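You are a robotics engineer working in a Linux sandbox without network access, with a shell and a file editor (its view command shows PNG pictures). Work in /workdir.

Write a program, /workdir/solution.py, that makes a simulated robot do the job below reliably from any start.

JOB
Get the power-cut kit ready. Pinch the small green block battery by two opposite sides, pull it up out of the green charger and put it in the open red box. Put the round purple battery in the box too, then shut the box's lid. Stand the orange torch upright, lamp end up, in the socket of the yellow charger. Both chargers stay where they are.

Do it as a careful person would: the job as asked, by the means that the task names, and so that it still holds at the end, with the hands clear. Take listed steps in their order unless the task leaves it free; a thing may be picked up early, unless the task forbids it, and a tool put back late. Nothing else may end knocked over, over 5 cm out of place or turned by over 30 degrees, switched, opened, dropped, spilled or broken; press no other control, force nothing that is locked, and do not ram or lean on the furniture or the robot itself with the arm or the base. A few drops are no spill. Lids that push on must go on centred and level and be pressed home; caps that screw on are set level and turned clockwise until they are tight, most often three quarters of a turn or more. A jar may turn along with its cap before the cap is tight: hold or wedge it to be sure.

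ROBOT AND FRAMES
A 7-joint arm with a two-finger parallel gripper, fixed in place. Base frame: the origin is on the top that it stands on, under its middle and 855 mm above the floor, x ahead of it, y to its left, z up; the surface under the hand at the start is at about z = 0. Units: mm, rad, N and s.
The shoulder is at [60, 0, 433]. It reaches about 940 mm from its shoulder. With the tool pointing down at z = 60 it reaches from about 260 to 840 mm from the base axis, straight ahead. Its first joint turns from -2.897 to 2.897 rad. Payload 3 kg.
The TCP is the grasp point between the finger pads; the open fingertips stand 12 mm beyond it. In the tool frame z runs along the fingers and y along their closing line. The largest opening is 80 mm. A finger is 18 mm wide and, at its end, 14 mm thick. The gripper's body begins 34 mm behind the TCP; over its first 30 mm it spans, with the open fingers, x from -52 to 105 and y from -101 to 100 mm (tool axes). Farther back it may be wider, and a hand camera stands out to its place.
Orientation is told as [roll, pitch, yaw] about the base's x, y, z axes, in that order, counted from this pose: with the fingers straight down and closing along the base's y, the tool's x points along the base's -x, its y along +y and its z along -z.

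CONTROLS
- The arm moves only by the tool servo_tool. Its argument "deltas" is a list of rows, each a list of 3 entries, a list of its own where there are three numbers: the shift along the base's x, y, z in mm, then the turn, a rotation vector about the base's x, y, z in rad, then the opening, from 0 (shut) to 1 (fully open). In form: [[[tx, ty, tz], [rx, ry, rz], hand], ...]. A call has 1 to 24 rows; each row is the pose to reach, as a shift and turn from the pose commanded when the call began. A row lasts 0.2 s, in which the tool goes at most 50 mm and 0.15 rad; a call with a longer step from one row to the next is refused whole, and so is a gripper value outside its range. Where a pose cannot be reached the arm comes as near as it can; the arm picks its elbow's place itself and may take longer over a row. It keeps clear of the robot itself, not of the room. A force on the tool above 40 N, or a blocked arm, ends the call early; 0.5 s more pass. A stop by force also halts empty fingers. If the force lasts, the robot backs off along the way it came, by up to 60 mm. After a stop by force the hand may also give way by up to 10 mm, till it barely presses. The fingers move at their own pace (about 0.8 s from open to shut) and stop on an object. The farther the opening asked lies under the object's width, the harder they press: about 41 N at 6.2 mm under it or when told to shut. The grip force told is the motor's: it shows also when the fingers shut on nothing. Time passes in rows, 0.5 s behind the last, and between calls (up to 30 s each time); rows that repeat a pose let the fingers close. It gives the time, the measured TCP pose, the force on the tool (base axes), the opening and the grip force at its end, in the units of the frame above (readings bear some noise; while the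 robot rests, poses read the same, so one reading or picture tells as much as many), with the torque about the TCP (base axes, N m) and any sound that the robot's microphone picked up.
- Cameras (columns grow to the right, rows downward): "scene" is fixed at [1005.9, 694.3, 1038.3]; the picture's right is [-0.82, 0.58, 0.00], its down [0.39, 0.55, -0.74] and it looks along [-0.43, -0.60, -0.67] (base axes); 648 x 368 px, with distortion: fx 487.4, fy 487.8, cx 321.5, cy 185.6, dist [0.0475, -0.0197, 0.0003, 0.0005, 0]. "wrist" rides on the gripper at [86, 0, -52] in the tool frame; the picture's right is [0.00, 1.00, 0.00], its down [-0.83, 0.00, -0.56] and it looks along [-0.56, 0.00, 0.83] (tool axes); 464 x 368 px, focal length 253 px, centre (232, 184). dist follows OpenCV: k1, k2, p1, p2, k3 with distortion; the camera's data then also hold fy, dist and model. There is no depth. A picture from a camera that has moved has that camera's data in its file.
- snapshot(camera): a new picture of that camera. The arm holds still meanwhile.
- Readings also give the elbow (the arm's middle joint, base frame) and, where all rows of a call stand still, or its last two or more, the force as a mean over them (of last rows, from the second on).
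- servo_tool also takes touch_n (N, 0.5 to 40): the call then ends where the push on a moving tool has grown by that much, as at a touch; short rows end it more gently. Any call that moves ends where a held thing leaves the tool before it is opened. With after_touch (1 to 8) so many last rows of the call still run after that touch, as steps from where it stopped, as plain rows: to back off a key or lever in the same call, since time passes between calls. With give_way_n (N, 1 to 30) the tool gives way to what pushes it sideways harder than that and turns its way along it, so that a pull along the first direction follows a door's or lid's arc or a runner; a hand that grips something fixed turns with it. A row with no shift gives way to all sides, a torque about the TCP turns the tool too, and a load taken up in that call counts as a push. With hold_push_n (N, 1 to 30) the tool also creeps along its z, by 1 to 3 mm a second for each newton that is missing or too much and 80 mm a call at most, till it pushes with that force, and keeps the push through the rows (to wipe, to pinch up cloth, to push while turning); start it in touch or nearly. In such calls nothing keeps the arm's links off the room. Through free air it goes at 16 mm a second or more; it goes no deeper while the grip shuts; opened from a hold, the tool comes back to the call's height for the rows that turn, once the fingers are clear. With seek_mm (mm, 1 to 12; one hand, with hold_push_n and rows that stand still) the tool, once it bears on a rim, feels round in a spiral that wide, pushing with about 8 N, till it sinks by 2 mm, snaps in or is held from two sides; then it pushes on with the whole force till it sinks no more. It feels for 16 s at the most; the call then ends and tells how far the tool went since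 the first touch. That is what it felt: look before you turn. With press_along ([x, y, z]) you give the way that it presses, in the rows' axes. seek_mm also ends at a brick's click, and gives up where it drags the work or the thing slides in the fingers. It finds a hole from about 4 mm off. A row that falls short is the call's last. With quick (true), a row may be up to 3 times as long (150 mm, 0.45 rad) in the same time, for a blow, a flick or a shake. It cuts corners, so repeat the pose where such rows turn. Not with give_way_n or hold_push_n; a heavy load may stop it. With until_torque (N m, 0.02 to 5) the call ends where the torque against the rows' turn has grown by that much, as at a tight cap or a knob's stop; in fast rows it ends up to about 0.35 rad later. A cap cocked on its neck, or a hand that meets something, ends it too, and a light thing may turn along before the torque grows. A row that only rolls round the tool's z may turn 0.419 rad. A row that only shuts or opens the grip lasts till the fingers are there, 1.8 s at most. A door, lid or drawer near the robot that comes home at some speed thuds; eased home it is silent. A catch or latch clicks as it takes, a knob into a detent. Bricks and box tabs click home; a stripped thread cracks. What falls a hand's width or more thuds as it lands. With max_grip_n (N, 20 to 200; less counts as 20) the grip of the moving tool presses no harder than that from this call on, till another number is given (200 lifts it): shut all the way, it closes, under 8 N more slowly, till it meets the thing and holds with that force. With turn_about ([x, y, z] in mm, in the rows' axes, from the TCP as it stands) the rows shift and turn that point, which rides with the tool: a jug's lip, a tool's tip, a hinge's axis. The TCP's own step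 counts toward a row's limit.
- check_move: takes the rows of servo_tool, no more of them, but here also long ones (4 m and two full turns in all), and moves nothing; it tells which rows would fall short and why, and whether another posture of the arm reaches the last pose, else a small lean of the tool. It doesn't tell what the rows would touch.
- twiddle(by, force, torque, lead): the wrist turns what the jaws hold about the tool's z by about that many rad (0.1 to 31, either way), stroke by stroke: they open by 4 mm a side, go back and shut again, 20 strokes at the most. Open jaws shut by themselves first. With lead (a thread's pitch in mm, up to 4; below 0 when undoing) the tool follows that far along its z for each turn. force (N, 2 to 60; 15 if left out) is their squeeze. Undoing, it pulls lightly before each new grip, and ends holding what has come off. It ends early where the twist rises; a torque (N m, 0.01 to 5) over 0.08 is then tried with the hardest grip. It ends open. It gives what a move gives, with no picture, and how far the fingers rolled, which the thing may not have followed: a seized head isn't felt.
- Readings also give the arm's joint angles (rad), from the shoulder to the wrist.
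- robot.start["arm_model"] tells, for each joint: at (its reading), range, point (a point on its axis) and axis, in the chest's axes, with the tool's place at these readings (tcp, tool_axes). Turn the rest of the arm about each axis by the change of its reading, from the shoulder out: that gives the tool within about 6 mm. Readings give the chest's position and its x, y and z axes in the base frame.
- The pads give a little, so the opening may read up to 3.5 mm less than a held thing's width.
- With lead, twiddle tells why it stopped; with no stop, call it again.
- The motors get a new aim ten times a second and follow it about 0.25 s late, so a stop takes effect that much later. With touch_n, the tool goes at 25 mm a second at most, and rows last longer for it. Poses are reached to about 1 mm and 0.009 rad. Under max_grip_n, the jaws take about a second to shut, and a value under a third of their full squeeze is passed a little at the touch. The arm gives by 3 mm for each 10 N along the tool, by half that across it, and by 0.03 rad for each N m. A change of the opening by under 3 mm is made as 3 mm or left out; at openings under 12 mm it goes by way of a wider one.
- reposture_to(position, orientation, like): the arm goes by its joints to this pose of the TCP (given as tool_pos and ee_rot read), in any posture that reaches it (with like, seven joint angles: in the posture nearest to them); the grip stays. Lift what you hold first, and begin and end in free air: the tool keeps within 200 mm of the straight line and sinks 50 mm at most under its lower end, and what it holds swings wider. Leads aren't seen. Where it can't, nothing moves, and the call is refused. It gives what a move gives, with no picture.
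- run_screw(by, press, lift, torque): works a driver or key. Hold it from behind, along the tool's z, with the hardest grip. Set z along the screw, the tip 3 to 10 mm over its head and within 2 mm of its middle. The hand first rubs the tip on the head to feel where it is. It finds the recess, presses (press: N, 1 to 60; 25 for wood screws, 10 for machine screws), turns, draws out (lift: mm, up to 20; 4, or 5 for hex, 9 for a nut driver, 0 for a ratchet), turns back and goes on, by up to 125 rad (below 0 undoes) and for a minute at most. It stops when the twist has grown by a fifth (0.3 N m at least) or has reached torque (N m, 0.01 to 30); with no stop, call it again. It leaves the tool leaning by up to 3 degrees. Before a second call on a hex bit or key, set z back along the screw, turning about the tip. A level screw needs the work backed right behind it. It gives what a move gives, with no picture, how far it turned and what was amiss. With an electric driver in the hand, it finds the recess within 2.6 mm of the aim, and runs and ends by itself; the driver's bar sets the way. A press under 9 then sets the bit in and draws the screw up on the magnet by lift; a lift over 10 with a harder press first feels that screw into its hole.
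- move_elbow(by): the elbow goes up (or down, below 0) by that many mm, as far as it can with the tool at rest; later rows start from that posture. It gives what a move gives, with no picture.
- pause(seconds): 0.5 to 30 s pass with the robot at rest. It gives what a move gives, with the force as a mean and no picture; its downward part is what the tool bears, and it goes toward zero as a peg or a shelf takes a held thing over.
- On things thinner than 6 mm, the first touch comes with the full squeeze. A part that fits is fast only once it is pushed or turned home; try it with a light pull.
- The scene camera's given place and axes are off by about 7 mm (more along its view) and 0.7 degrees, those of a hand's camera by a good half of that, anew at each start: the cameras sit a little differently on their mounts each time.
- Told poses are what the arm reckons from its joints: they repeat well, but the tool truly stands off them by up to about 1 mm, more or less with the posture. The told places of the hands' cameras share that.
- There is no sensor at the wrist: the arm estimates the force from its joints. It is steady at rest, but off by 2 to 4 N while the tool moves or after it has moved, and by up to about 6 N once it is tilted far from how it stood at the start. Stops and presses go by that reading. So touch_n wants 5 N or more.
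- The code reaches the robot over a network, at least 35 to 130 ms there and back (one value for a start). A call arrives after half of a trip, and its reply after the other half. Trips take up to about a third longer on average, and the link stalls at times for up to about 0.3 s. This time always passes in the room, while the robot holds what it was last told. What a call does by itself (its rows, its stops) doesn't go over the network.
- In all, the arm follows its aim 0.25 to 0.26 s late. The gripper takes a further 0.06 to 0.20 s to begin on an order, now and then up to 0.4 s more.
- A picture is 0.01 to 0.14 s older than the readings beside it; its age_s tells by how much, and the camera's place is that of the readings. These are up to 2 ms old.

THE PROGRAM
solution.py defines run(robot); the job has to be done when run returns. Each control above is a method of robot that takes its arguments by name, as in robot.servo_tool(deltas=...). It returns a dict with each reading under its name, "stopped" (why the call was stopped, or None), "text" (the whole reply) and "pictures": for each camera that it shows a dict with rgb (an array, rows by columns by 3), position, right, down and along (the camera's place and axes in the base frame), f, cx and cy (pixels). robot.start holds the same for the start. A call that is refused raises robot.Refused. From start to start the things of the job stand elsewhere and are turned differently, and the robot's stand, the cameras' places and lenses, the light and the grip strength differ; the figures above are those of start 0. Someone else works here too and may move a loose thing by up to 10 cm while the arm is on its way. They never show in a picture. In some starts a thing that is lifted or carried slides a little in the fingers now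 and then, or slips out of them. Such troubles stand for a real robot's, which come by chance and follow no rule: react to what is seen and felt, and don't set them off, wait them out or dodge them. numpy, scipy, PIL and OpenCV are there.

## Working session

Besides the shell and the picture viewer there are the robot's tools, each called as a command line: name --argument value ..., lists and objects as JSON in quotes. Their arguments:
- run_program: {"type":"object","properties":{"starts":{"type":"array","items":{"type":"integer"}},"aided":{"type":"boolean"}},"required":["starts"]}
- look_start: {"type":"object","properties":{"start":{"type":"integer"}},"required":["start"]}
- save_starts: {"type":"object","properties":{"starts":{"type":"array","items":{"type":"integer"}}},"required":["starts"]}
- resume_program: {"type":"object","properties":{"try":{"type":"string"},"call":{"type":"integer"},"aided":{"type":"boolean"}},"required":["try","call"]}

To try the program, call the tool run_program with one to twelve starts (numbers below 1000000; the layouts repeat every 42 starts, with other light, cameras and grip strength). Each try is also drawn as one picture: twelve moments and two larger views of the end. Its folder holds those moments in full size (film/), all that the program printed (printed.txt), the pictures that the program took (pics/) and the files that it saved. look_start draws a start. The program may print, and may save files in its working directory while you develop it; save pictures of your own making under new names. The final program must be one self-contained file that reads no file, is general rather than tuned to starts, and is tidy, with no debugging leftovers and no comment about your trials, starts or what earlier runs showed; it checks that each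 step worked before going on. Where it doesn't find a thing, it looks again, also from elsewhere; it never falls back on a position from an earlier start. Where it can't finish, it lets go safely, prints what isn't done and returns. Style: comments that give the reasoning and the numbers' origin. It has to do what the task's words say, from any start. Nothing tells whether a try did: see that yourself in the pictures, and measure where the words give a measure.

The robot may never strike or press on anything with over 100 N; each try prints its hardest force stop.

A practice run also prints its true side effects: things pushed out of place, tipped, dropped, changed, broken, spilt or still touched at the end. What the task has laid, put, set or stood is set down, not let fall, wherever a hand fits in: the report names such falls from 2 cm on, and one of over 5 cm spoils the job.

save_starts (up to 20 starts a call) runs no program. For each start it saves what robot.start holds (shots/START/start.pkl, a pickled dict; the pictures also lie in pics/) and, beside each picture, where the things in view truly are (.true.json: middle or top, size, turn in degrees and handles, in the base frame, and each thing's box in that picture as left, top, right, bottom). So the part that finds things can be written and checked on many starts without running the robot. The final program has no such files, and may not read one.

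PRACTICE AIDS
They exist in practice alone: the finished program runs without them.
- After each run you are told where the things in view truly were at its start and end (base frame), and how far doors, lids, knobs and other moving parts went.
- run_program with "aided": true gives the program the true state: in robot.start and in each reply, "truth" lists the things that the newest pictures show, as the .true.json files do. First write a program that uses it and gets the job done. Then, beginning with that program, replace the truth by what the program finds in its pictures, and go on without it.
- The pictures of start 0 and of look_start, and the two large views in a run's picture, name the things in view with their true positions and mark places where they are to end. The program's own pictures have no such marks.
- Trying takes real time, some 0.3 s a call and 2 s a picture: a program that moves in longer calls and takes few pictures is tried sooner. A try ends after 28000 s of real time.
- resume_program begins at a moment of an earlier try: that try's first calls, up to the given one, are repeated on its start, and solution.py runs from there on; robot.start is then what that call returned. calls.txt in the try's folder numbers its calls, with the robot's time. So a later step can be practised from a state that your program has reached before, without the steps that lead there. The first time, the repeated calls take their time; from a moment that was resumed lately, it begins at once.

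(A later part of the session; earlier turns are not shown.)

run_program --starts '[7,0,8,1]' --aided true

```text
start 7: the program ran to its end; ended at 192 s after 119 calls; force stops 0; side effects: none; picture: runs/011_start7/film.png
truly, at the start (base frame, mm): charged spare battery middle [550.0, -220.0, 38.0], turned -180.0 degrees; lunch box middle [432.0, -28.0, 22.0], turned -31.0 degrees; torch battery middle [593.0, -43.0, 16.0], turned -3.0 degrees; second lunch box lid middle [490.0, 68.0, 110.0], turned to 105.0 degrees (shut 0.0, open 105.0); orange torch middle [792.0, -45.0, 86.0], turned -1.0 degrees; torch charger cradle top [790.0, -220.0, 13.0], turned -180.0 degrees; spares cabinet bulbs drawer middle [520.0, -293.0, 375.0], slid to 0.0 (shut 0.0, open 120.0); spares cabinet plugs drawer middle [520.0, -293.0, 443.0], slid to 0.0 (shut 0.0, open 120.0); spares cabinet glides drawer middle [520.0, -293.0, 511.0], slid to 0.0 (shut 0.0, open 120.0); spares cabinet tape drawer middle [407.0, -293.0, 375.0], slid to 0.0 (shut 0.0, open 120.0); spares cabinet pen cells drawer middle [520.0, -293.0, 579.0], slid to 0.0 (shut 0.0, open 120.0); torch charger middle [790.0, -203.0, 17.0], turned -180.0 degrees; torch charger plug middle [710.0, -388.0, 125.0], turned -180.0 degrees; spares cabinet hooks drawer middle [407.0, -293.0, 443.0], slid to 0.0 (shut 0.0, open 120.0); battery charger middle [550.0, -203.0, 17.0], turned -180.0 degrees; spares cabinet knobs drawer middle [407.0, -293.0, 511.0], slid to -0.0 (shut 0.0, open 120.0)
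truly, at the end (base frame, mm): lunch box middle [432.0, -28.0, 22.0], turned -31.0 degrees; second lunch box lid middle [431.0, -30.0, 67.0], turned to -0.0 degrees (shut 0.0, open 105.0); orange torch middle [791.0, -221.0, 99.0], turned 29.0 degrees; torch charger cradle top [790.0, -220.0, 13.0], turned -180.0 degrees; battery charger middle [549.0, -202.0, 17.0], turned 180.0 degrees; spares cabinet tape drawer middle [407.0, -293.0, 375.0], slid to 0.0 (shut 0.0, open 120.0); spares cabinet plugs drawer middle [520.0, -293.0, 443.0], slid to 0.0 (shut 0.0, open 120.0); spares cabinet hooks drawer middle [407.0, -293.0, 443.0], slid to 0.0 (shut 0.0, open 120.0); spares cabinet glides drawer middle [520.0, -293.0, 511.0], slid to 0.0 (shut 0.0, open 120.0); spares cabinet washers drawer middle [294.0, -293.0, 375.0], slid to 0.0 (shut 0.0, open 120.0); spares cabinet found keys drawer middle [294.0, -293.0, 443.0], slid to 0.0 (shut 0.0, open 120.0); battery charger cord middle [498.0, -332.0, 22.0]; torch charger middle [790.0, -203.0, 17.0], turned -180.0 degrees; spares cabinet pen cells drawer middle [520.0, -293.0, 579.0], slid to 0.0 (shut 0.0, open 120.0); torch charger plug middle [710.0, -388.0, 125.0], turned -180.0 degrees; spares cabinet torch cells drawer middle [407.0, -293.0, 579.0], slid to 0.0 (shut 0.0, open 120.0)
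truly, parts that move: second lunch box lid turns from 0 (shut) to 105 (open) degrees: 105 at the start, -0 to 105 on the way, -0 at the end; spares cabinet bulbs drawer slides from 0 (shut) to 120 (open) mm: 0 at the start, 0 to 0 on the way, 0 at the end; spares cabinet plugs drawer slides from 0 (shut) to 120 (open) mm: 0 at the start, 0 to 0 on the way, 0 at the end; spares cabinet glides drawer slides from 0 (shut) to 120 (open) mm: 0 at the start, 0 to 0 on the way, 0 at the end; spares cabinet tape drawer slides from 0 (shut) to 120 (open) mm: 0 at the start, 0 to 0 on the way, 0 at the end; spares cabinet pen cells drawer slides from 0 (shut) to 120 (open) mm: 0 at the start, 0 to 0 on the way, 0 at the end; spares cabinet hooks drawer slides from 0 (shut) to 120 (open) mm: 0 at the start, 0 to 0 on the way, 0 at the end; spares cabinet knobs drawer slides from 0 (shut) to 120 (open) mm: -0 at the start, -0 to -0 on the way, -0 at the end
Done.
cpu 21

start 0: the program ran to its end; ended at 247 s after 162 calls; force stops 0; side effects: none; picture: runs/011_start0/film.png
truly, at the start (base frame, mm): charged spare battery middle [550.0, -220.0, 38.0], turned 180.0 degrees; lunch box middle [468.0, 2.0, 22.0], turned 55.0 degrees; torch battery middle [698.0, -68.0, 16.0], turned -61.0 degrees; second lunch box lid middle [377.0, 67.0, 110.0], turned to 105.0 degrees (shut 0.0, open 105.0); orange torch middle [678.0, -161.0, 86.0], turned -91.0 degrees; torch charger cradle top [790.0, -220.0, 13.0], turned 180.0 degrees; spares cabinet bulbs drawer middle [519.0, -293.0, 375.0], slid to 0.0 (shut 0.0, open 120.0); spares cabinet plugs drawer middle [519.0, -293.0, 443.0], slid to 0.0 (shut 0.0, open 120.0); spares cabinet glides drawer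 middle [519.0, -293.0, 511.0], slid to 0.0 (shut 0.0, open 120.0); spares cabinet pen cells drawer middle [519.0, -293.0, 579.0], slid to 0.0 (shut 0.0, open 120.0); spares cabinet washers drawer middle [293.0, -293.0, 375.0], slid to 0.0 (shut 0.0, open 120.0); spares cabinet found keys drawer middle [293.0, -293.0, 443.0], slid to 0.0 (shut 0.0, open 120.0); spares cabinet torch cells drawer middle [406.0, -293.0, 579.0], slid to 0.0 (shut 0.0, open 120.0); spares cabinet valve caps drawer middle [293.0, -293.0, 511.0], slid to 0.0 (shut 0.0, open 120.0); spares cabinet flat cells drawer middle [293.0, -293.0, 579.0], slid to 0.0 (shut 0.0, open 120.0); battery charger middle [550.0, -203.0, 17.0], turned 180.0 degrees
truly, at the end (base frame, mm): lunch box middle [468.0, 2.0, 22.0], turned 55.0 degrees; second lunch box lid middle [470.0, 0.0, 67.0], turned to -0.0 degrees (shut 0.0, open 105.0); orange torch middle [791.0, -217.0, 99.0], turned 175.0 degrees; torch charger cradle top [791.0, -218.0, 13.0], turned -179.0 degrees; spares cabinet plugs drawer middle [519.0, -293.0, 443.0], slid to 0.0 (shut 0.0, open 120.0); spares cabinet hooks drawer middle [406.0, -293.0, 443.0], slid to 0.0 (shut 0.0, open 120.0); battery charger middle [550.0, -203.0, 17.0], turned -180.0 degrees; spares cabinet glides drawer middle [519.0, -293.0, 511.0], slid to 0.0 (shut 0.0, open 120.0); spares cabinet knobs drawer middle [406.0, -293.0, 511.0], slid to -0.0 (shut 0.0, open 120.0); spares cabinet found keys drawer middle [293.0, -293.0, 443.0], slid to 0.0 (shut 0.0, open 120.0); battery charger plug middle [470.0, -388.0, 125.0], turned 180.0 degrees; spares cabinet pen cells drawer middle [519.0, -293.0, 579.0], slid to 0.0 (shut 0.0, open 120.0); battery charger cord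 middle [498.0, -332.0, 22.0]; spares cabinet valve caps drawer middle [293.0, -293.0, 511.0], slid to 0.0 (shut 0.0, open 120.0); spares cabinet torch cells drawer middle [406.0, -293.0, 579.0], slid to 0.0 (shut 0.0, open 120.0); spares cabinet odd bits drawer middle [180.0, -293.0, 375.0], slid to 0.0 (shut 0.0, open 120.0)
truly, parts that move: second lunch box lid turns from 0 (shut) to 105 (open) degrees: 105 at the start, -0 to 105 on the way, -0 at the end; spares cabinet bulbs drawer slides from 0 (shut) to 120 (open) mm: 0 at the start, 0 to 0 on the way, 0 at the end; spares cabinet plugs drawer slides from 0 (shut) to 120 (open) mm: 0 at the start, 0 to 0 on the way, 0 at the end; spares cabinet glides drawer slides from 0 (shut) to 120 (open) mm: 0 at the start, 0 to 0 on the way, 0 at the end; spares cabinet pen cells drawer slides from 0 (shut) to 120 (open) mm: 0 at the start, 0 to 0 on the way, 0 at the end; spares cabinet washers drawer slides from 0 (shut) to 120 (open) mm: 0 at the start, 0 to 0 on the way, 0 at the end; spares cabinet found keys drawer slides from 0 (shut) to 120 (open) mm: 0 at the start, 0 to 0 on the way, 0 at the end; spares cabinet torch cells drawer slides from 0 (shut) to 120 (open) mm: 0 at the start, 0 to 0 on the way, 0 at the end
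the block battery in the box: the arm finds no free way
the torch in its charger: the torch has slid in the fingers
Done.
cpu 28

start 8: the program ran to its end; ended at 210 s after 116 calls; force stops 0; side effects: none; picture: runs/011_start8/film.png
truly, at the start (base frame, mm): charged spare battery middle [550.0, -220.0, 38.0], turned 180.0 degrees; lunch box middle [462.0, 39.0, 22.0], turned -70.0 degrees; torch battery middle [614.0, -36.0, 16.0], turned -44.0 degrees; second lunch box lid middle [567.0, 77.0, 110.0], turned to 105.0 degrees (shut 0.0, open 105.0); orange torch middle [809.0, 69.0, 86.0], turned 11.0 degrees; torch charger cradle top [790.0, -220.0, 13.0], turned 180.0 degrees; spares cabinet tape drawer middle [406.0, -293.0, 375.0], slid to 0.0 (shut 0.0, open 120.0); spares cabinet hooks drawer middle [406.0, -293.0, 443.0], slid to 0.0 (shut 0.0, open 120.0); spares cabinet bulbs drawer middle [519.0, -293.0, 375.0], slid to 0.0 (shut 0.0, open 120.0); spares cabinet plugs drawer middle [519.0, -293.0, 443.0], slid to 0.0 (shut 0.0, open 120.0); spares cabinet knobs drawer middle [406.0, -293.0, 511.0], slid to -0.0 (shut 0.0, open 120.0); spares cabinet glides drawer middle [519.0, -293.0, 511.0], slid to 0.0 (shut 0.0, open 120.0); spares cabinet found keys drawer middle [293.0, -293.0, 443.0], slid to 0.0 (shut 0.0, open 120.0); spares cabinet valve caps drawer middle [293.0, -293.0, 511.0], slid to 0.0 (shut 0.0, open 120.0); spares cabinet torch cells drawer middle [406.0, -293.0, 579.0], slid to 0.0 (shut 0.0, open 120.0); spares cabinet pen cells drawer middle [519.0, -293.0, 579.0], slid to 0.0 (shut 0.0, open 120.0)
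truly, at the end (base frame, mm): lunch box middle [424.0, 25.0, 22.0], turned -70.0 degrees; second lunch box lid middle [422.0, 24.0, 67.0], turned to -0.0 degrees (shut 0.0, open 105.0); orange torch middle [792.0, -219.0, 99.0], turned -34.0 degrees; torch charger cradle top [791.0, -220.0, 13.0], turned -180.0 degrees; spares cabinet bulbs drawer middle [519.0, -293.0, 375.0], slid to 0.0 (shut 0.0, open 120.0); spares cabinet plugs drawer middle [519.0, -293.0, 443.0], slid to 0.0 (shut 0.0, open 120.0); spares cabinet hooks drawer middle [406.0, -293.0, 443.0], slid to 0.0 (shut 0.0, open 120.0); battery charger middle [550.0, -203.0, 17.0], turned 180.0 degrees; spares cabinet washers drawer middle [293.0, -293.0, 375.0], slid to 0.0 (shut 0.0, open 120.0); spares cabinet glides drawer middle [519.0, -293.0, 511.0], slid to 0.0 (shut 0.0, open 120.0); spares cabinet knobs drawer middle [406.0, -293.0, 511.0], slid to -0.0 (shut 0.0, open 120.0); spares cabinet found keys drawer middle [293.0, -293.0, 443.0], slid to 0.0 (shut 0.0, open 120.0); spares cabinet valve caps drawer middle [293.0, -293.0, 511.0], slid to 0.0 (shut 0.0, open 120.0); spares cabinet pen cells drawer middle [519.0, -293.0, 579.0], slid to 0.0 (shut 0.0, open 120.0); spares cabinet torch cells drawer middle [406.0, -293.0, 579.0], slid to 0.0 (shut 0.0, open 120.0); spares cabinet odd bits drawer middle [180.0, -293.0, 375.0], slid to 0.0 (shut 0.0, open 120.0)
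truly, parts that move: second lunch box lid turns from 0 (shut) to 105 (open) degrees: 105 at the start, -0 to 105 on the way, -0 at the end; spares cabinet tape drawer slides from 0 (shut) to 120 (open) mm: 0 at the start, 0 to 0 on the way, 0 at the end; spares cabinet hooks drawer slides from 0 (shut) to 120 (open) mm: 0 at the start, 0 to 0 on the way, 0 at the end; spares cabinet bulbs drawer slides from 0 (shut) to 120 (open) mm: 0 at the start, 0 to 0 on the way, 0 at the end; spares cabinet plugs drawer slides from 0 (shut) to 120 (open) mm: 0 at the start, 0 to 0 on the way, 0 at the end; spares cabinet knobs drawer slides from 0 (shut) to 120 (open) mm: -0 at the start, -0 to -0 on the way, -0 at the end; spares cabinet glides drawer slides from 0 (shut) to 120 (open) mm: 0 at the start, 0 to 0 on the way, 0 at the end; spares cabinet found keys drawer slides from 0 (shut) to 120 (open) mm: 0 at the start, 0 to 0 on the way, 0 at the end
the round battery in the box: the arm finds no free way
Done.
cpu 24

start 1: the program ran to its end; ended at 90 s after 60 calls; force stops 0; side effects: torch battery1 was dropped, not set down; torch battery was let fall 7 cm into its place; picture: runs/011_start1/film.png
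truly, at the start (base frame, mm): charged spare battery middle [550.0, -170.0, 38.0], turned -180.0 degrees; lunch box middle [490.0, 54.0, 22.0], turned 42.0 degrees; torch battery middle [769.0, 32.0, 16.0], turned -58.0 degrees; second lunch box lid middle [414.0, 136.0, 110.0], turned to 105.0 degrees (shut 0.0, open 105.0); orange torch middle [684.0, 172.0, 86.0], turned 149.0 degrees; torch charger cradle top [790.0, -170.0, 13.0], turned -180.0 degrees; spares cabinet bulbs drawer middle [520.0, -243.0, 375.0], slid to 0.0 (shut 0.0, open 120.0); spares cabinet plugs drawer middle [520.0, -243.0, 443.0], slid to 0.0 (shut 0.0, open 120.0); spares cabinet tape drawer middle [407.0, -243.0, 375.0], slid to 0.0 (shut 0.0, open 120.0); spares cabinet hooks drawer middle [407.0, -243.0, 443.0], slid to 0.0 (shut 0.0, open 120.0); spares cabinet knobs drawer middle [407.0, -243.0, 511.0], slid to -0.0 (shut 0.0, open 120.0); spares cabinet washers drawer middle [294.0, -243.0, 375.0], slid to 0.0 (shut 0.0, open 120.0); spares cabinet found keys drawer middle [294.0, -243.0, 443.0], slid to 0.0 (shut 0.0, open 120.0); spares cabinet pen cells drawer middle [520.0, -243.0, 579.0], slid to 0.0 (shut 0.0, open 120.0); spares cabinet torch cells drawer middle [407.0, -243.0, 579.0], slid to 0.0 (shut 0.0, open 120.0); spares cabinet valve caps drawer middle [294.0, -243.0, 511.0], slid to 0.0 (shut 0.0, open 120.0)
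truly, at the end (base frame, mm): charged spare battery middle [448.0, 1.0, 29.0], turned 102.0 degrees; lunch box middle [490.0, 54.0, 22.0], turned 43.0 degrees; torch battery middle [559.0, 7.0, 16.0], turned -47.0 degrees; second lunch box lid middle [414.0, 136.0, 110.0], turned to 105.0 degrees (shut 0.0, open 105.0); orange torch middle [684.0, 172.0, 86.0], turned 149.0 degrees; torch charger cradle top [790.0, -170.0, 13.0], turned -180.0 degrees; battery charger middle [550.0, -153.0, 17.0], turned 180.0 degrees; spares cabinet bulbs drawer middle [520.0, -243.0, 375.0], slid to 0.0 (shut 0.0, open 120.0); torch charger middle [790.0, -153.0, 17.0], turned -180.0 degrees; spares cabinet plugs drawer middle [520.0, -243.0, 443.0], slid to 0.0 (shut 0.0, open 120.0); spares cabinet tape drawer middle [407.0, -243.0, 375.0], slid to 0.0 (shut 0.0, open 120.0); battery charger cord middle [498.0, -282.0, 22.0]; battery charger plug middle [470.0, -338.0, 125.0], turned -180.0 degrees; spares cabinet hooks drawer middle [407.0, -243.0, 443.0], slid to 0.0 (shut 0.0, open 120.0); torch charger plug middle [710.0, -338.0, 125.0], turned -180.0 degrees; spares cabinet glides drawer middle [520.0, -243.0, 511.0], slid to 0.0 (shut 0.0, open 120.0)
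truly, parts that move: second lunch box lid turns from 0 (shut) to 105 (open) degrees: 105 at the start, 105 to 105 on the way, 105 at the end; spares cabinet bulbs drawer slides from 0 (shut) to 120 (open) mm: 0 at the start, 0 to 0 on the way, 0 at the end; spares cabinet plugs drawer slides from 0 (shut) to 120 (open) mm: 0 at the start, 0 to 0 on the way, 0 at the end; spares cabinet tape drawer slides from 0 (shut) to 120 (open) mm: 0 at the start, 0 to 0 on the way, 0 at the end; spares cabinet hooks drawer slides from 0 (shut) to 120 (open) mm: 0 at the start, 0 to 0 on the way, 0 at the end; spares cabinet knobs drawer slides from 0 (shut) to 120 (open) mm: -0 at the start, -0 to -0 on the way, -0 at the end; spares cabinet washers drawer slides from 0 (shut) to 120 (open) mm: 0 at the start, 0 to 0 on the way, 0 at the end; spares cabinet found keys drawer slides from 0 (shut) to 120 (open) mm: 0 at the start, 0 to 0 on the way, 0 at the end
the round battery in the box: the cell lies elsewhere than planned
the round battery in the box: the cell has slipped out of the fingers
the round battery in the box: the arm finds no free way
the round battery in the box: the arm finds no free way
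the round battery in the box: the arm finds no free way
the round battery in the box: the arm finds no free way
the round battery in the box: the arm finds no free way
the round battery in the box: the arm finds no free way
the round battery in the box: the arm finds no free way
the round battery in the box: the arm finds no free way
the round battery in the box: the arm finds no free way
the round battery in the box: the arm finds no free way
Not done: the round battery in the box, the lid shut, the torch in its charger, the hand clear
cpu 21
```

```bash
cd /workdir; ls runs | tail -8; wc -l src/*.py; cat runs/011_start1/printed.txt | head -40; wc runs/011_start1/trace.txt
```

```text
008_start2
009_start5
010_start2
010_start7
011_start0
011_start1
011_start7
011_start8
   46 src/p0_head.py
  192 src/p1_shapes.py
  283 src/p2_vision.py
  412 src/p3_arm.py
  180 src/p4_world.py
  503 src/p5_job.py
 1616 total
the round battery in the box: the cell lies elsewhere than planned
the round battery in the box: the cell has slipped out of the fingers
the round battery in the box: the arm finds no free way
the round battery in the box: the arm finds no free way
the round battery in the box: the arm finds no free way
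the round battery in the box: the arm finds no free way
the round battery in the box: the arm finds no free way
the round battery in the box: the arm finds no free way
the round battery in the box: the arm finds no free way
the round battery in the box: the arm finds no free way
the round battery in the box: the arm finds no free way
the round battery in the box: the arm finds no free way
Not done: the round battery in the box, the lid shut, the torch in its charger, the hand clear
cpu 21
  83 1222 7633 runs/011_start1/trace.txt
```

```bash
cd /workdir; cat src/p0_head.py src/p1_shapes.py
```

```text
"""Get the power-cut kit ready: both batteries into the box, lid shut, torch into its charger.

Each thing is found by fitting its known shape to its coloured outline in the pictures. Every move
is first traced with a model of the arm against the things and the room, since the arm does not
keep clear of them by itself. Each step looks, acts and checks, and begins anew if the check fails.

Lengths are in mm, angles in rad. A tool pose is (x, y, z, roll, pitch, yaw) as the robot reads it,
with the yaw unwrapped, so that a straight line between two poses respects the last joint's range.
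"""
import itertools

import cv2
import numpy as np
from scipy.ndimage import map_coordinates
from scipy.spatial.transform import Rotation

PI = np.pi
UP = np.array([0.0, 0.0, 1.0])


def turn(axis, angle):
    """Rotation matrix about axis 0, 1 or 2; an array of angles gives an array of matrices."""
    cos, sin = np.cos(angle), np.sin(angle)
    i, j = (axis + 1) % 3, (axis + 2) % 3
    matrix = np.zeros(np.shape(angle) + (3, 3))
    matrix[..., axis, axis] = 1
    matrix[..., i, i] = matrix[..., j, j] = cos
    matrix[..., j, i], matrix[..., i, j] = sin, -sin
    return matrix


def heading(angle):
    return np.array([np.cos(angle), np.sin(angle), 0.0])


def wrap(angle):
    return (angle + PI) % (2 * PI) - PI


def placed(points, x, y, yaw, z=0.0):
    return np.asarray(points, float) @ turn(2, yaw).T + [x, y, z]


def local(points, x, y, yaw):
    return (np.asarray(points, float) - [x, y, 0]) @ turn(2, yaw)


# ------------------------------------------------------------------------------------ shapes
# Sizes are measured on the things in close-up pictures, and by touch.

BOX_FLOOR = 4.5            # top of the box's floor
HINGE = np.array([0.0, 71.0, 45.0])  # in the box's frame: x along the hinge, y toward it
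LID_TOP = 30.0             # the lid's outer face above the hinge; shut, it lies at z = 75
SOCKET_FLOOR = 13.0        # of both chargers
SOCKET_RIM = 34.0
CHARGER_SPACING = 240.0    # from the green charger's slot to the yellow one's socket
FULL_OPENING = 80.0
LOST = 100.0               # the doubt of a thing that has been moved or has fallen


def lathe(*profile):
    """Corner points of a body of revolution about z, from (radius, z) pairs."""
    angles = np.arange(24) * PI / 12
    return np.vstack([np.c_[r * np.cos(angles), r * np.sin(angles), np.full(24, z)]
                      for r, z in profile])


def slab(half_x, y0, y1, corner, *levels):
    """Corner points of a block with round corners, from (z, inset) pairs."""
    centres = [(half_x - corner, y1 - corner), (corner - half_x, y1 - corner),
               (corner - half_x, y0 + corner), (half_x - corner, y0 + corner)]
    return np.array([np.array([x, y, z]) + (corner - inset) * heading((k + step / 4) * PI / 2)
                     for k, (x, y) in enumerate(centres)
                     for z, inset in levels for step in range(5)])


class Solid:
    """An obstacle: the box from `low` to `high`, its x-y section grown by `radius`."""

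    def __init__(self, name, low, high, radius=0.0, margin=6.0):
        self.name, self.radius, self.margin = name, radius, margin
        self.centre, self.half = np.add(high, low) / 2, np.subtract(high, low) / 2
        self.axes = np.eye(3)

    def moved(self, axes, shift, doubt=0.0):
        """The solid turned and shifted, and grown by a doubt of its place on the table."""
        half = self.half + doubt * np.linalg.norm((axes @ self.axes)[:2], axis=0)
        solid = Solid(self.name, -half, half, self.radius, self.margin)
        solid.centre, solid.axes = axes @ self.centre + shift, axes @ self.axes
        return solid


class Shape:
    """A thing in its own frame: convex parts of its colour, solids to keep clear of, parts of the
    colour `trim` that may cover the former, and balls (z, radius) that enclose it when carried."""

    def __init__(self, colour, parts, solids, trim=None, covers=(), balls=()):
        self.colour, self.parts, self.solids = colour, parts, solids
        self.trim, self.covers, self.balls = trim, covers, balls


class Stance:
    """A way for a shape to rest: tipped by `axes` and shifted by `shift`. `turns` is how many yaws
    are tried to find it, 0 where yaw makes no difference. `grips` lists how it can be pinched."""

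    def __init__(self, name, shape, turns, axes=np.eye(3), shift=(0, 0, 0), grips=()):
        self.name, self.shape, self.turns, self.grips = name, shape, turns, grips
        self.axes, self.shift = axes, np.array(shift, float)


class Grip:
    """A pinch across `width`. The hand may be turned by any of `yaws` from the thing's yaw, lean by
    any of `pitches` (best first), and take it at any of `alongs` on its x axis. The thing's top is
    at `top`, and stands out by `reach` toward the side that the hand leans to."""

    def __init__(self, width, top, reach, yaws, pitches=(0.3, 0.5, 0, -0.3, 0.7, -0.45, 0.85),
                 alongs=(0,), cost=0.0):
        self.width, self.top, self.reach, self.cost = width, top, reach, cost
        self.yaws, self.pitches, self.alongs = yaws, pitches, alongs
        # 9 mm to spare at each side; the torch is easily tipped and gets all there is.
        self.opening = min(width + (18 if width < 50 else 28), FULL_OPENING)


class Thing:
    """A thing as last seen: its stance and place, the level it rests on and the place's doubt."""

    def __init__(self, stance, x, y, yaw, floor=0.0, doubt=2.0):
        self.stance, self.shape = stance, stance.shape
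        self.x, self.y, self.yaw, self.floor, self.doubt = x, y, yaw, floor, doubt
        self.place = np.array([x, y, floor])
        self.axes = turn(2, yaw) @ stance.axes
        self.origin = placed(stance.shift, x, y, yaw, floor)

    def at(self, point):
        """A point of the thing's level frame, in the base frame."""
        return placed(point, self.x, self.y, self.yaw, self.floor)

    def lost(self):
        return Thing(self.stance, self.x, self.y, self.yaw, self.floor, LOST)

    def parts(self):
        return [part @ self.axes.T + self.origin for part in self.shape.parts]

    def covers(self):
        return [part @ self.axes.T + self.origin for part in self.shape.covers]

    def solids(self):
        return [solid.moved(self.axes, self.origin, self.doubt) for solid in self.shape.solids]


def box_shape(lid_angle):
    """The lunch box, 210 x 138 x 43, with its lid open by that angle. Both halves are hollow."""
    def walls(name, y, z0, z1, margin):
        return [Solid(name, (x0, y + y0, z0), (x1, y + y1, z1), margin=margin)
                for x0, x1, y0, y1 in ((-105, 105, -71, -65), (-105, 105, 65, 69),
                                       (-105, -101, -69, 69), (101, 105, -69, 69))]

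    swing = turn(0, -lid_angle)
    lid = slab(105, -140, -2, 25, (2, 0), (21, 1), (LID_TOP, 12)) @ swing.T + HINGE
    lid_solids = walls("lid", -71, 0, LID_TOP - 4, 5)
    lid_solids.append(Solid("lid", (-97, -132, 22), (97, -10, LID_TOP), margin=5))
    return Shape("red", [slab(105, -69, 69, 25, (0, 6), (43, 0)), lid],
                 walls("box", 0, 0, 43, 2) + [solid.moved(swing, HINGE) for solid in lid_solids])


def charger_shape(colour, half_x, half_y, extra=()):
    """A socket round the origin and, toward +y and away from the wall, a lower panel with lamps."""
    socket = slab(half_x, -half_y, half_y, 1.5, (0, 0), (SOCKET_RIM, 0))
    panel = slab(29.5, half_y + 1, half_y + 34, 2.5, (0, 0), (21.5, 0))
    return Shape(colour, [socket, panel, *extra],
                 [Solid(colour, part.min(0), part.max(0)) for part in (socket, panel)])


BLOCK = Shape("green", [slab(13, -8.5, 8.5, 1.5, (-24.5, 0), (21, 0))],
              [Solid("block", (-13, -8.5, -24.5), (13, 8.5, 24.5), margin=1)],
              balls=[(-13, 18), (10, 18)])
CELL = Shape("purple", [lathe((16, -29.5), (16, 12))],
             [Solid("cell", (0, 0, -29.5), (0, 0, 29.5), 16, margin=2)],
             "silver", [lathe((16, 12), (16, 28))], [(-16, 19), (0, 18), (16, 19)])
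TORCH = Shape("orange", [lathe((14, 0), (16, 2), (16, 124))],
              [Solid("torch", (0, 0, 0), (0, 0, 124), 17, margin=8),
               Solid("torch", (0, 0, 124), (0, 0, 172), 26, margin=8)],
              "black", [lathe((16, 124), (26, 151), (26, 172))],
              [(11, 19), (38, 19), (66, 19), (94, 19), (122, 22), (152, 30)])
LAMPS = {"green": [(-6.9, 33.2, 23.5), (6.9, 33.2, 23.5)],
         "yellow": [(-6.9, 41.6, 23.5), (6.9, 41.6, 23.5)]}

# The room, from the green charger's slot: x toward the yellow charger, y away from the wall.
ROOM = Stance("fixed", Shape(None, [], [
    Solid("cabinet", (-432, -190, 335), (32, -8, 620)),
    *[Solid("cabinet", (x - 11, -8, 364), (x + 11, 16, 590))  # the drawers' knobs
      for x in (-31, -144, -257, -370)],
    Solid("wall", (-900, -400, 0), (900, -190, 1200)),
    Solid("plugs", (-105, -190, 0), (-55, -147, 150)),
    Solid("plugs", (135, -190, 0), (185, -147, 150)),
    Solid("iron", (-600, -190, 0), (-330, 20, 150))]), 0)
TABLE_LOW, TABLE_HIGH = np.array([-330, -175]), np.array([355, 380])
# What is known in the base frame: the table's top, and the robot's stand, pole and column.
STAND = [Solid("table", (-1500, -1500, -100), (1500, 1500, 0), margin=4),
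         Solid("stand", (-200, -160, 0), (150, 160, 100)),
         Solid("stand", (-165, 135, 0), (-165, 135, 1500), 28),
         Solid("stand", (60, 0, 0), (60, 0, 300), 100, margin=0)]

ALL_ROUND = np.arange(24) * PI / 12
ALONG, ACROSS = (0, PI), (PI / 2, -PI / 2)  # the hand's x axis against the thing's
LAID = turn(1, PI / 2)                      # the own z axis along x
BLOCK_UP = Stance("standing", BLOCK, 4, shift=(0, 0, 24.5),
                  grips=[Grip(26, 49, 8.5, ACROSS), Grip(17, 49, 13, ALONG, cost=0.3)])
# With a pitch of about -0.4 the hand's camera looks along the held torch and sees its foot.
TORCH_UP = Stance("standing", TORCH, 0, grips=[
    Grip(52, 172, 26, ALL_ROUND, (-0.4, -0.55, -0.2, -0.7, -0.85, 0.1, 0.4, 0.7))])
# Lying, the torch rests on its foot and its head's rim, 10 mm wider and 151 mm farther along. Taken
# by the head it can be turned upright; taken by the body it can only be laid down within reach.
TORCH_DOWN = Stance("lying", TORCH, 16, turn(1, PI / 2 - 10 / 151), (-86, 0, 16), [
    Grip(52, 52, 86, [0], (0.85, 0.65, 0.45, 0.25), [72]),
    Grip(32, 36, 25, [PI], (0, 0.3), [-20], cost=20)])
GREEN_EMPTY = Stance("empty", charger_shape("green", 24.7, 20.2), 8)
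GREEN_LOADED = Stance("loaded", charger_shape("green", 24.7, 20.2, [
    BLOCK.parts[0] + (24.5 + SOCKET_FLOOR) * UP]), 8)
BOX_DOWN = Stance("down", box_shape(0), 16)
STANCES = {
    "green": [GREEN_LOADED],
    "yellow": [Stance("empty", charger_shape("yellow", 28.5, 28.5), 8)],
    # The lid's weight holds it open down to about 72 degrees; below that it swings shut.
    "box": [Stance("open", box_shape(np.radians(105)), 16), BOX_DOWN,
            Stance("raised", box_shape(np.radians(85)), 16)],
    "block": [BLOCK_UP,
              Stance("flat", BLOCK, 6, LAID @ turn(2, PI / 2), (0, 0, 8.5),
                     [Grip(26, 17, 24.5, ALONG), Grip(49, 17, 13, ACROSS, cost=1)]),
              Stance("on edge", BLOCK, 6, LAID, (0, 0, 13),
                     [Grip(17, 26, 24.5, ALONG), Grip(49, 26, 8.5, ACROSS, cost=1)])],
    "cell": [Stance("lying", CELL, 12, LAID, (0, 0, 16),
                    [Grip(32, 32, 29.5, ALONG, alongs=(0, -14, 14)),
                     Grip(59, 32, 16, ACROSS, cost=3)]),
             *[Stance("standing", CELL, 0, axes, (0, 0, 29.5), [Grip(32, 59, 16, ALL_ROUND[::2])])
               for axes in (np.eye(3), turn(0, PI))]],
    "torch": [TORCH_UP, TORCH_DOWN],
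}
```

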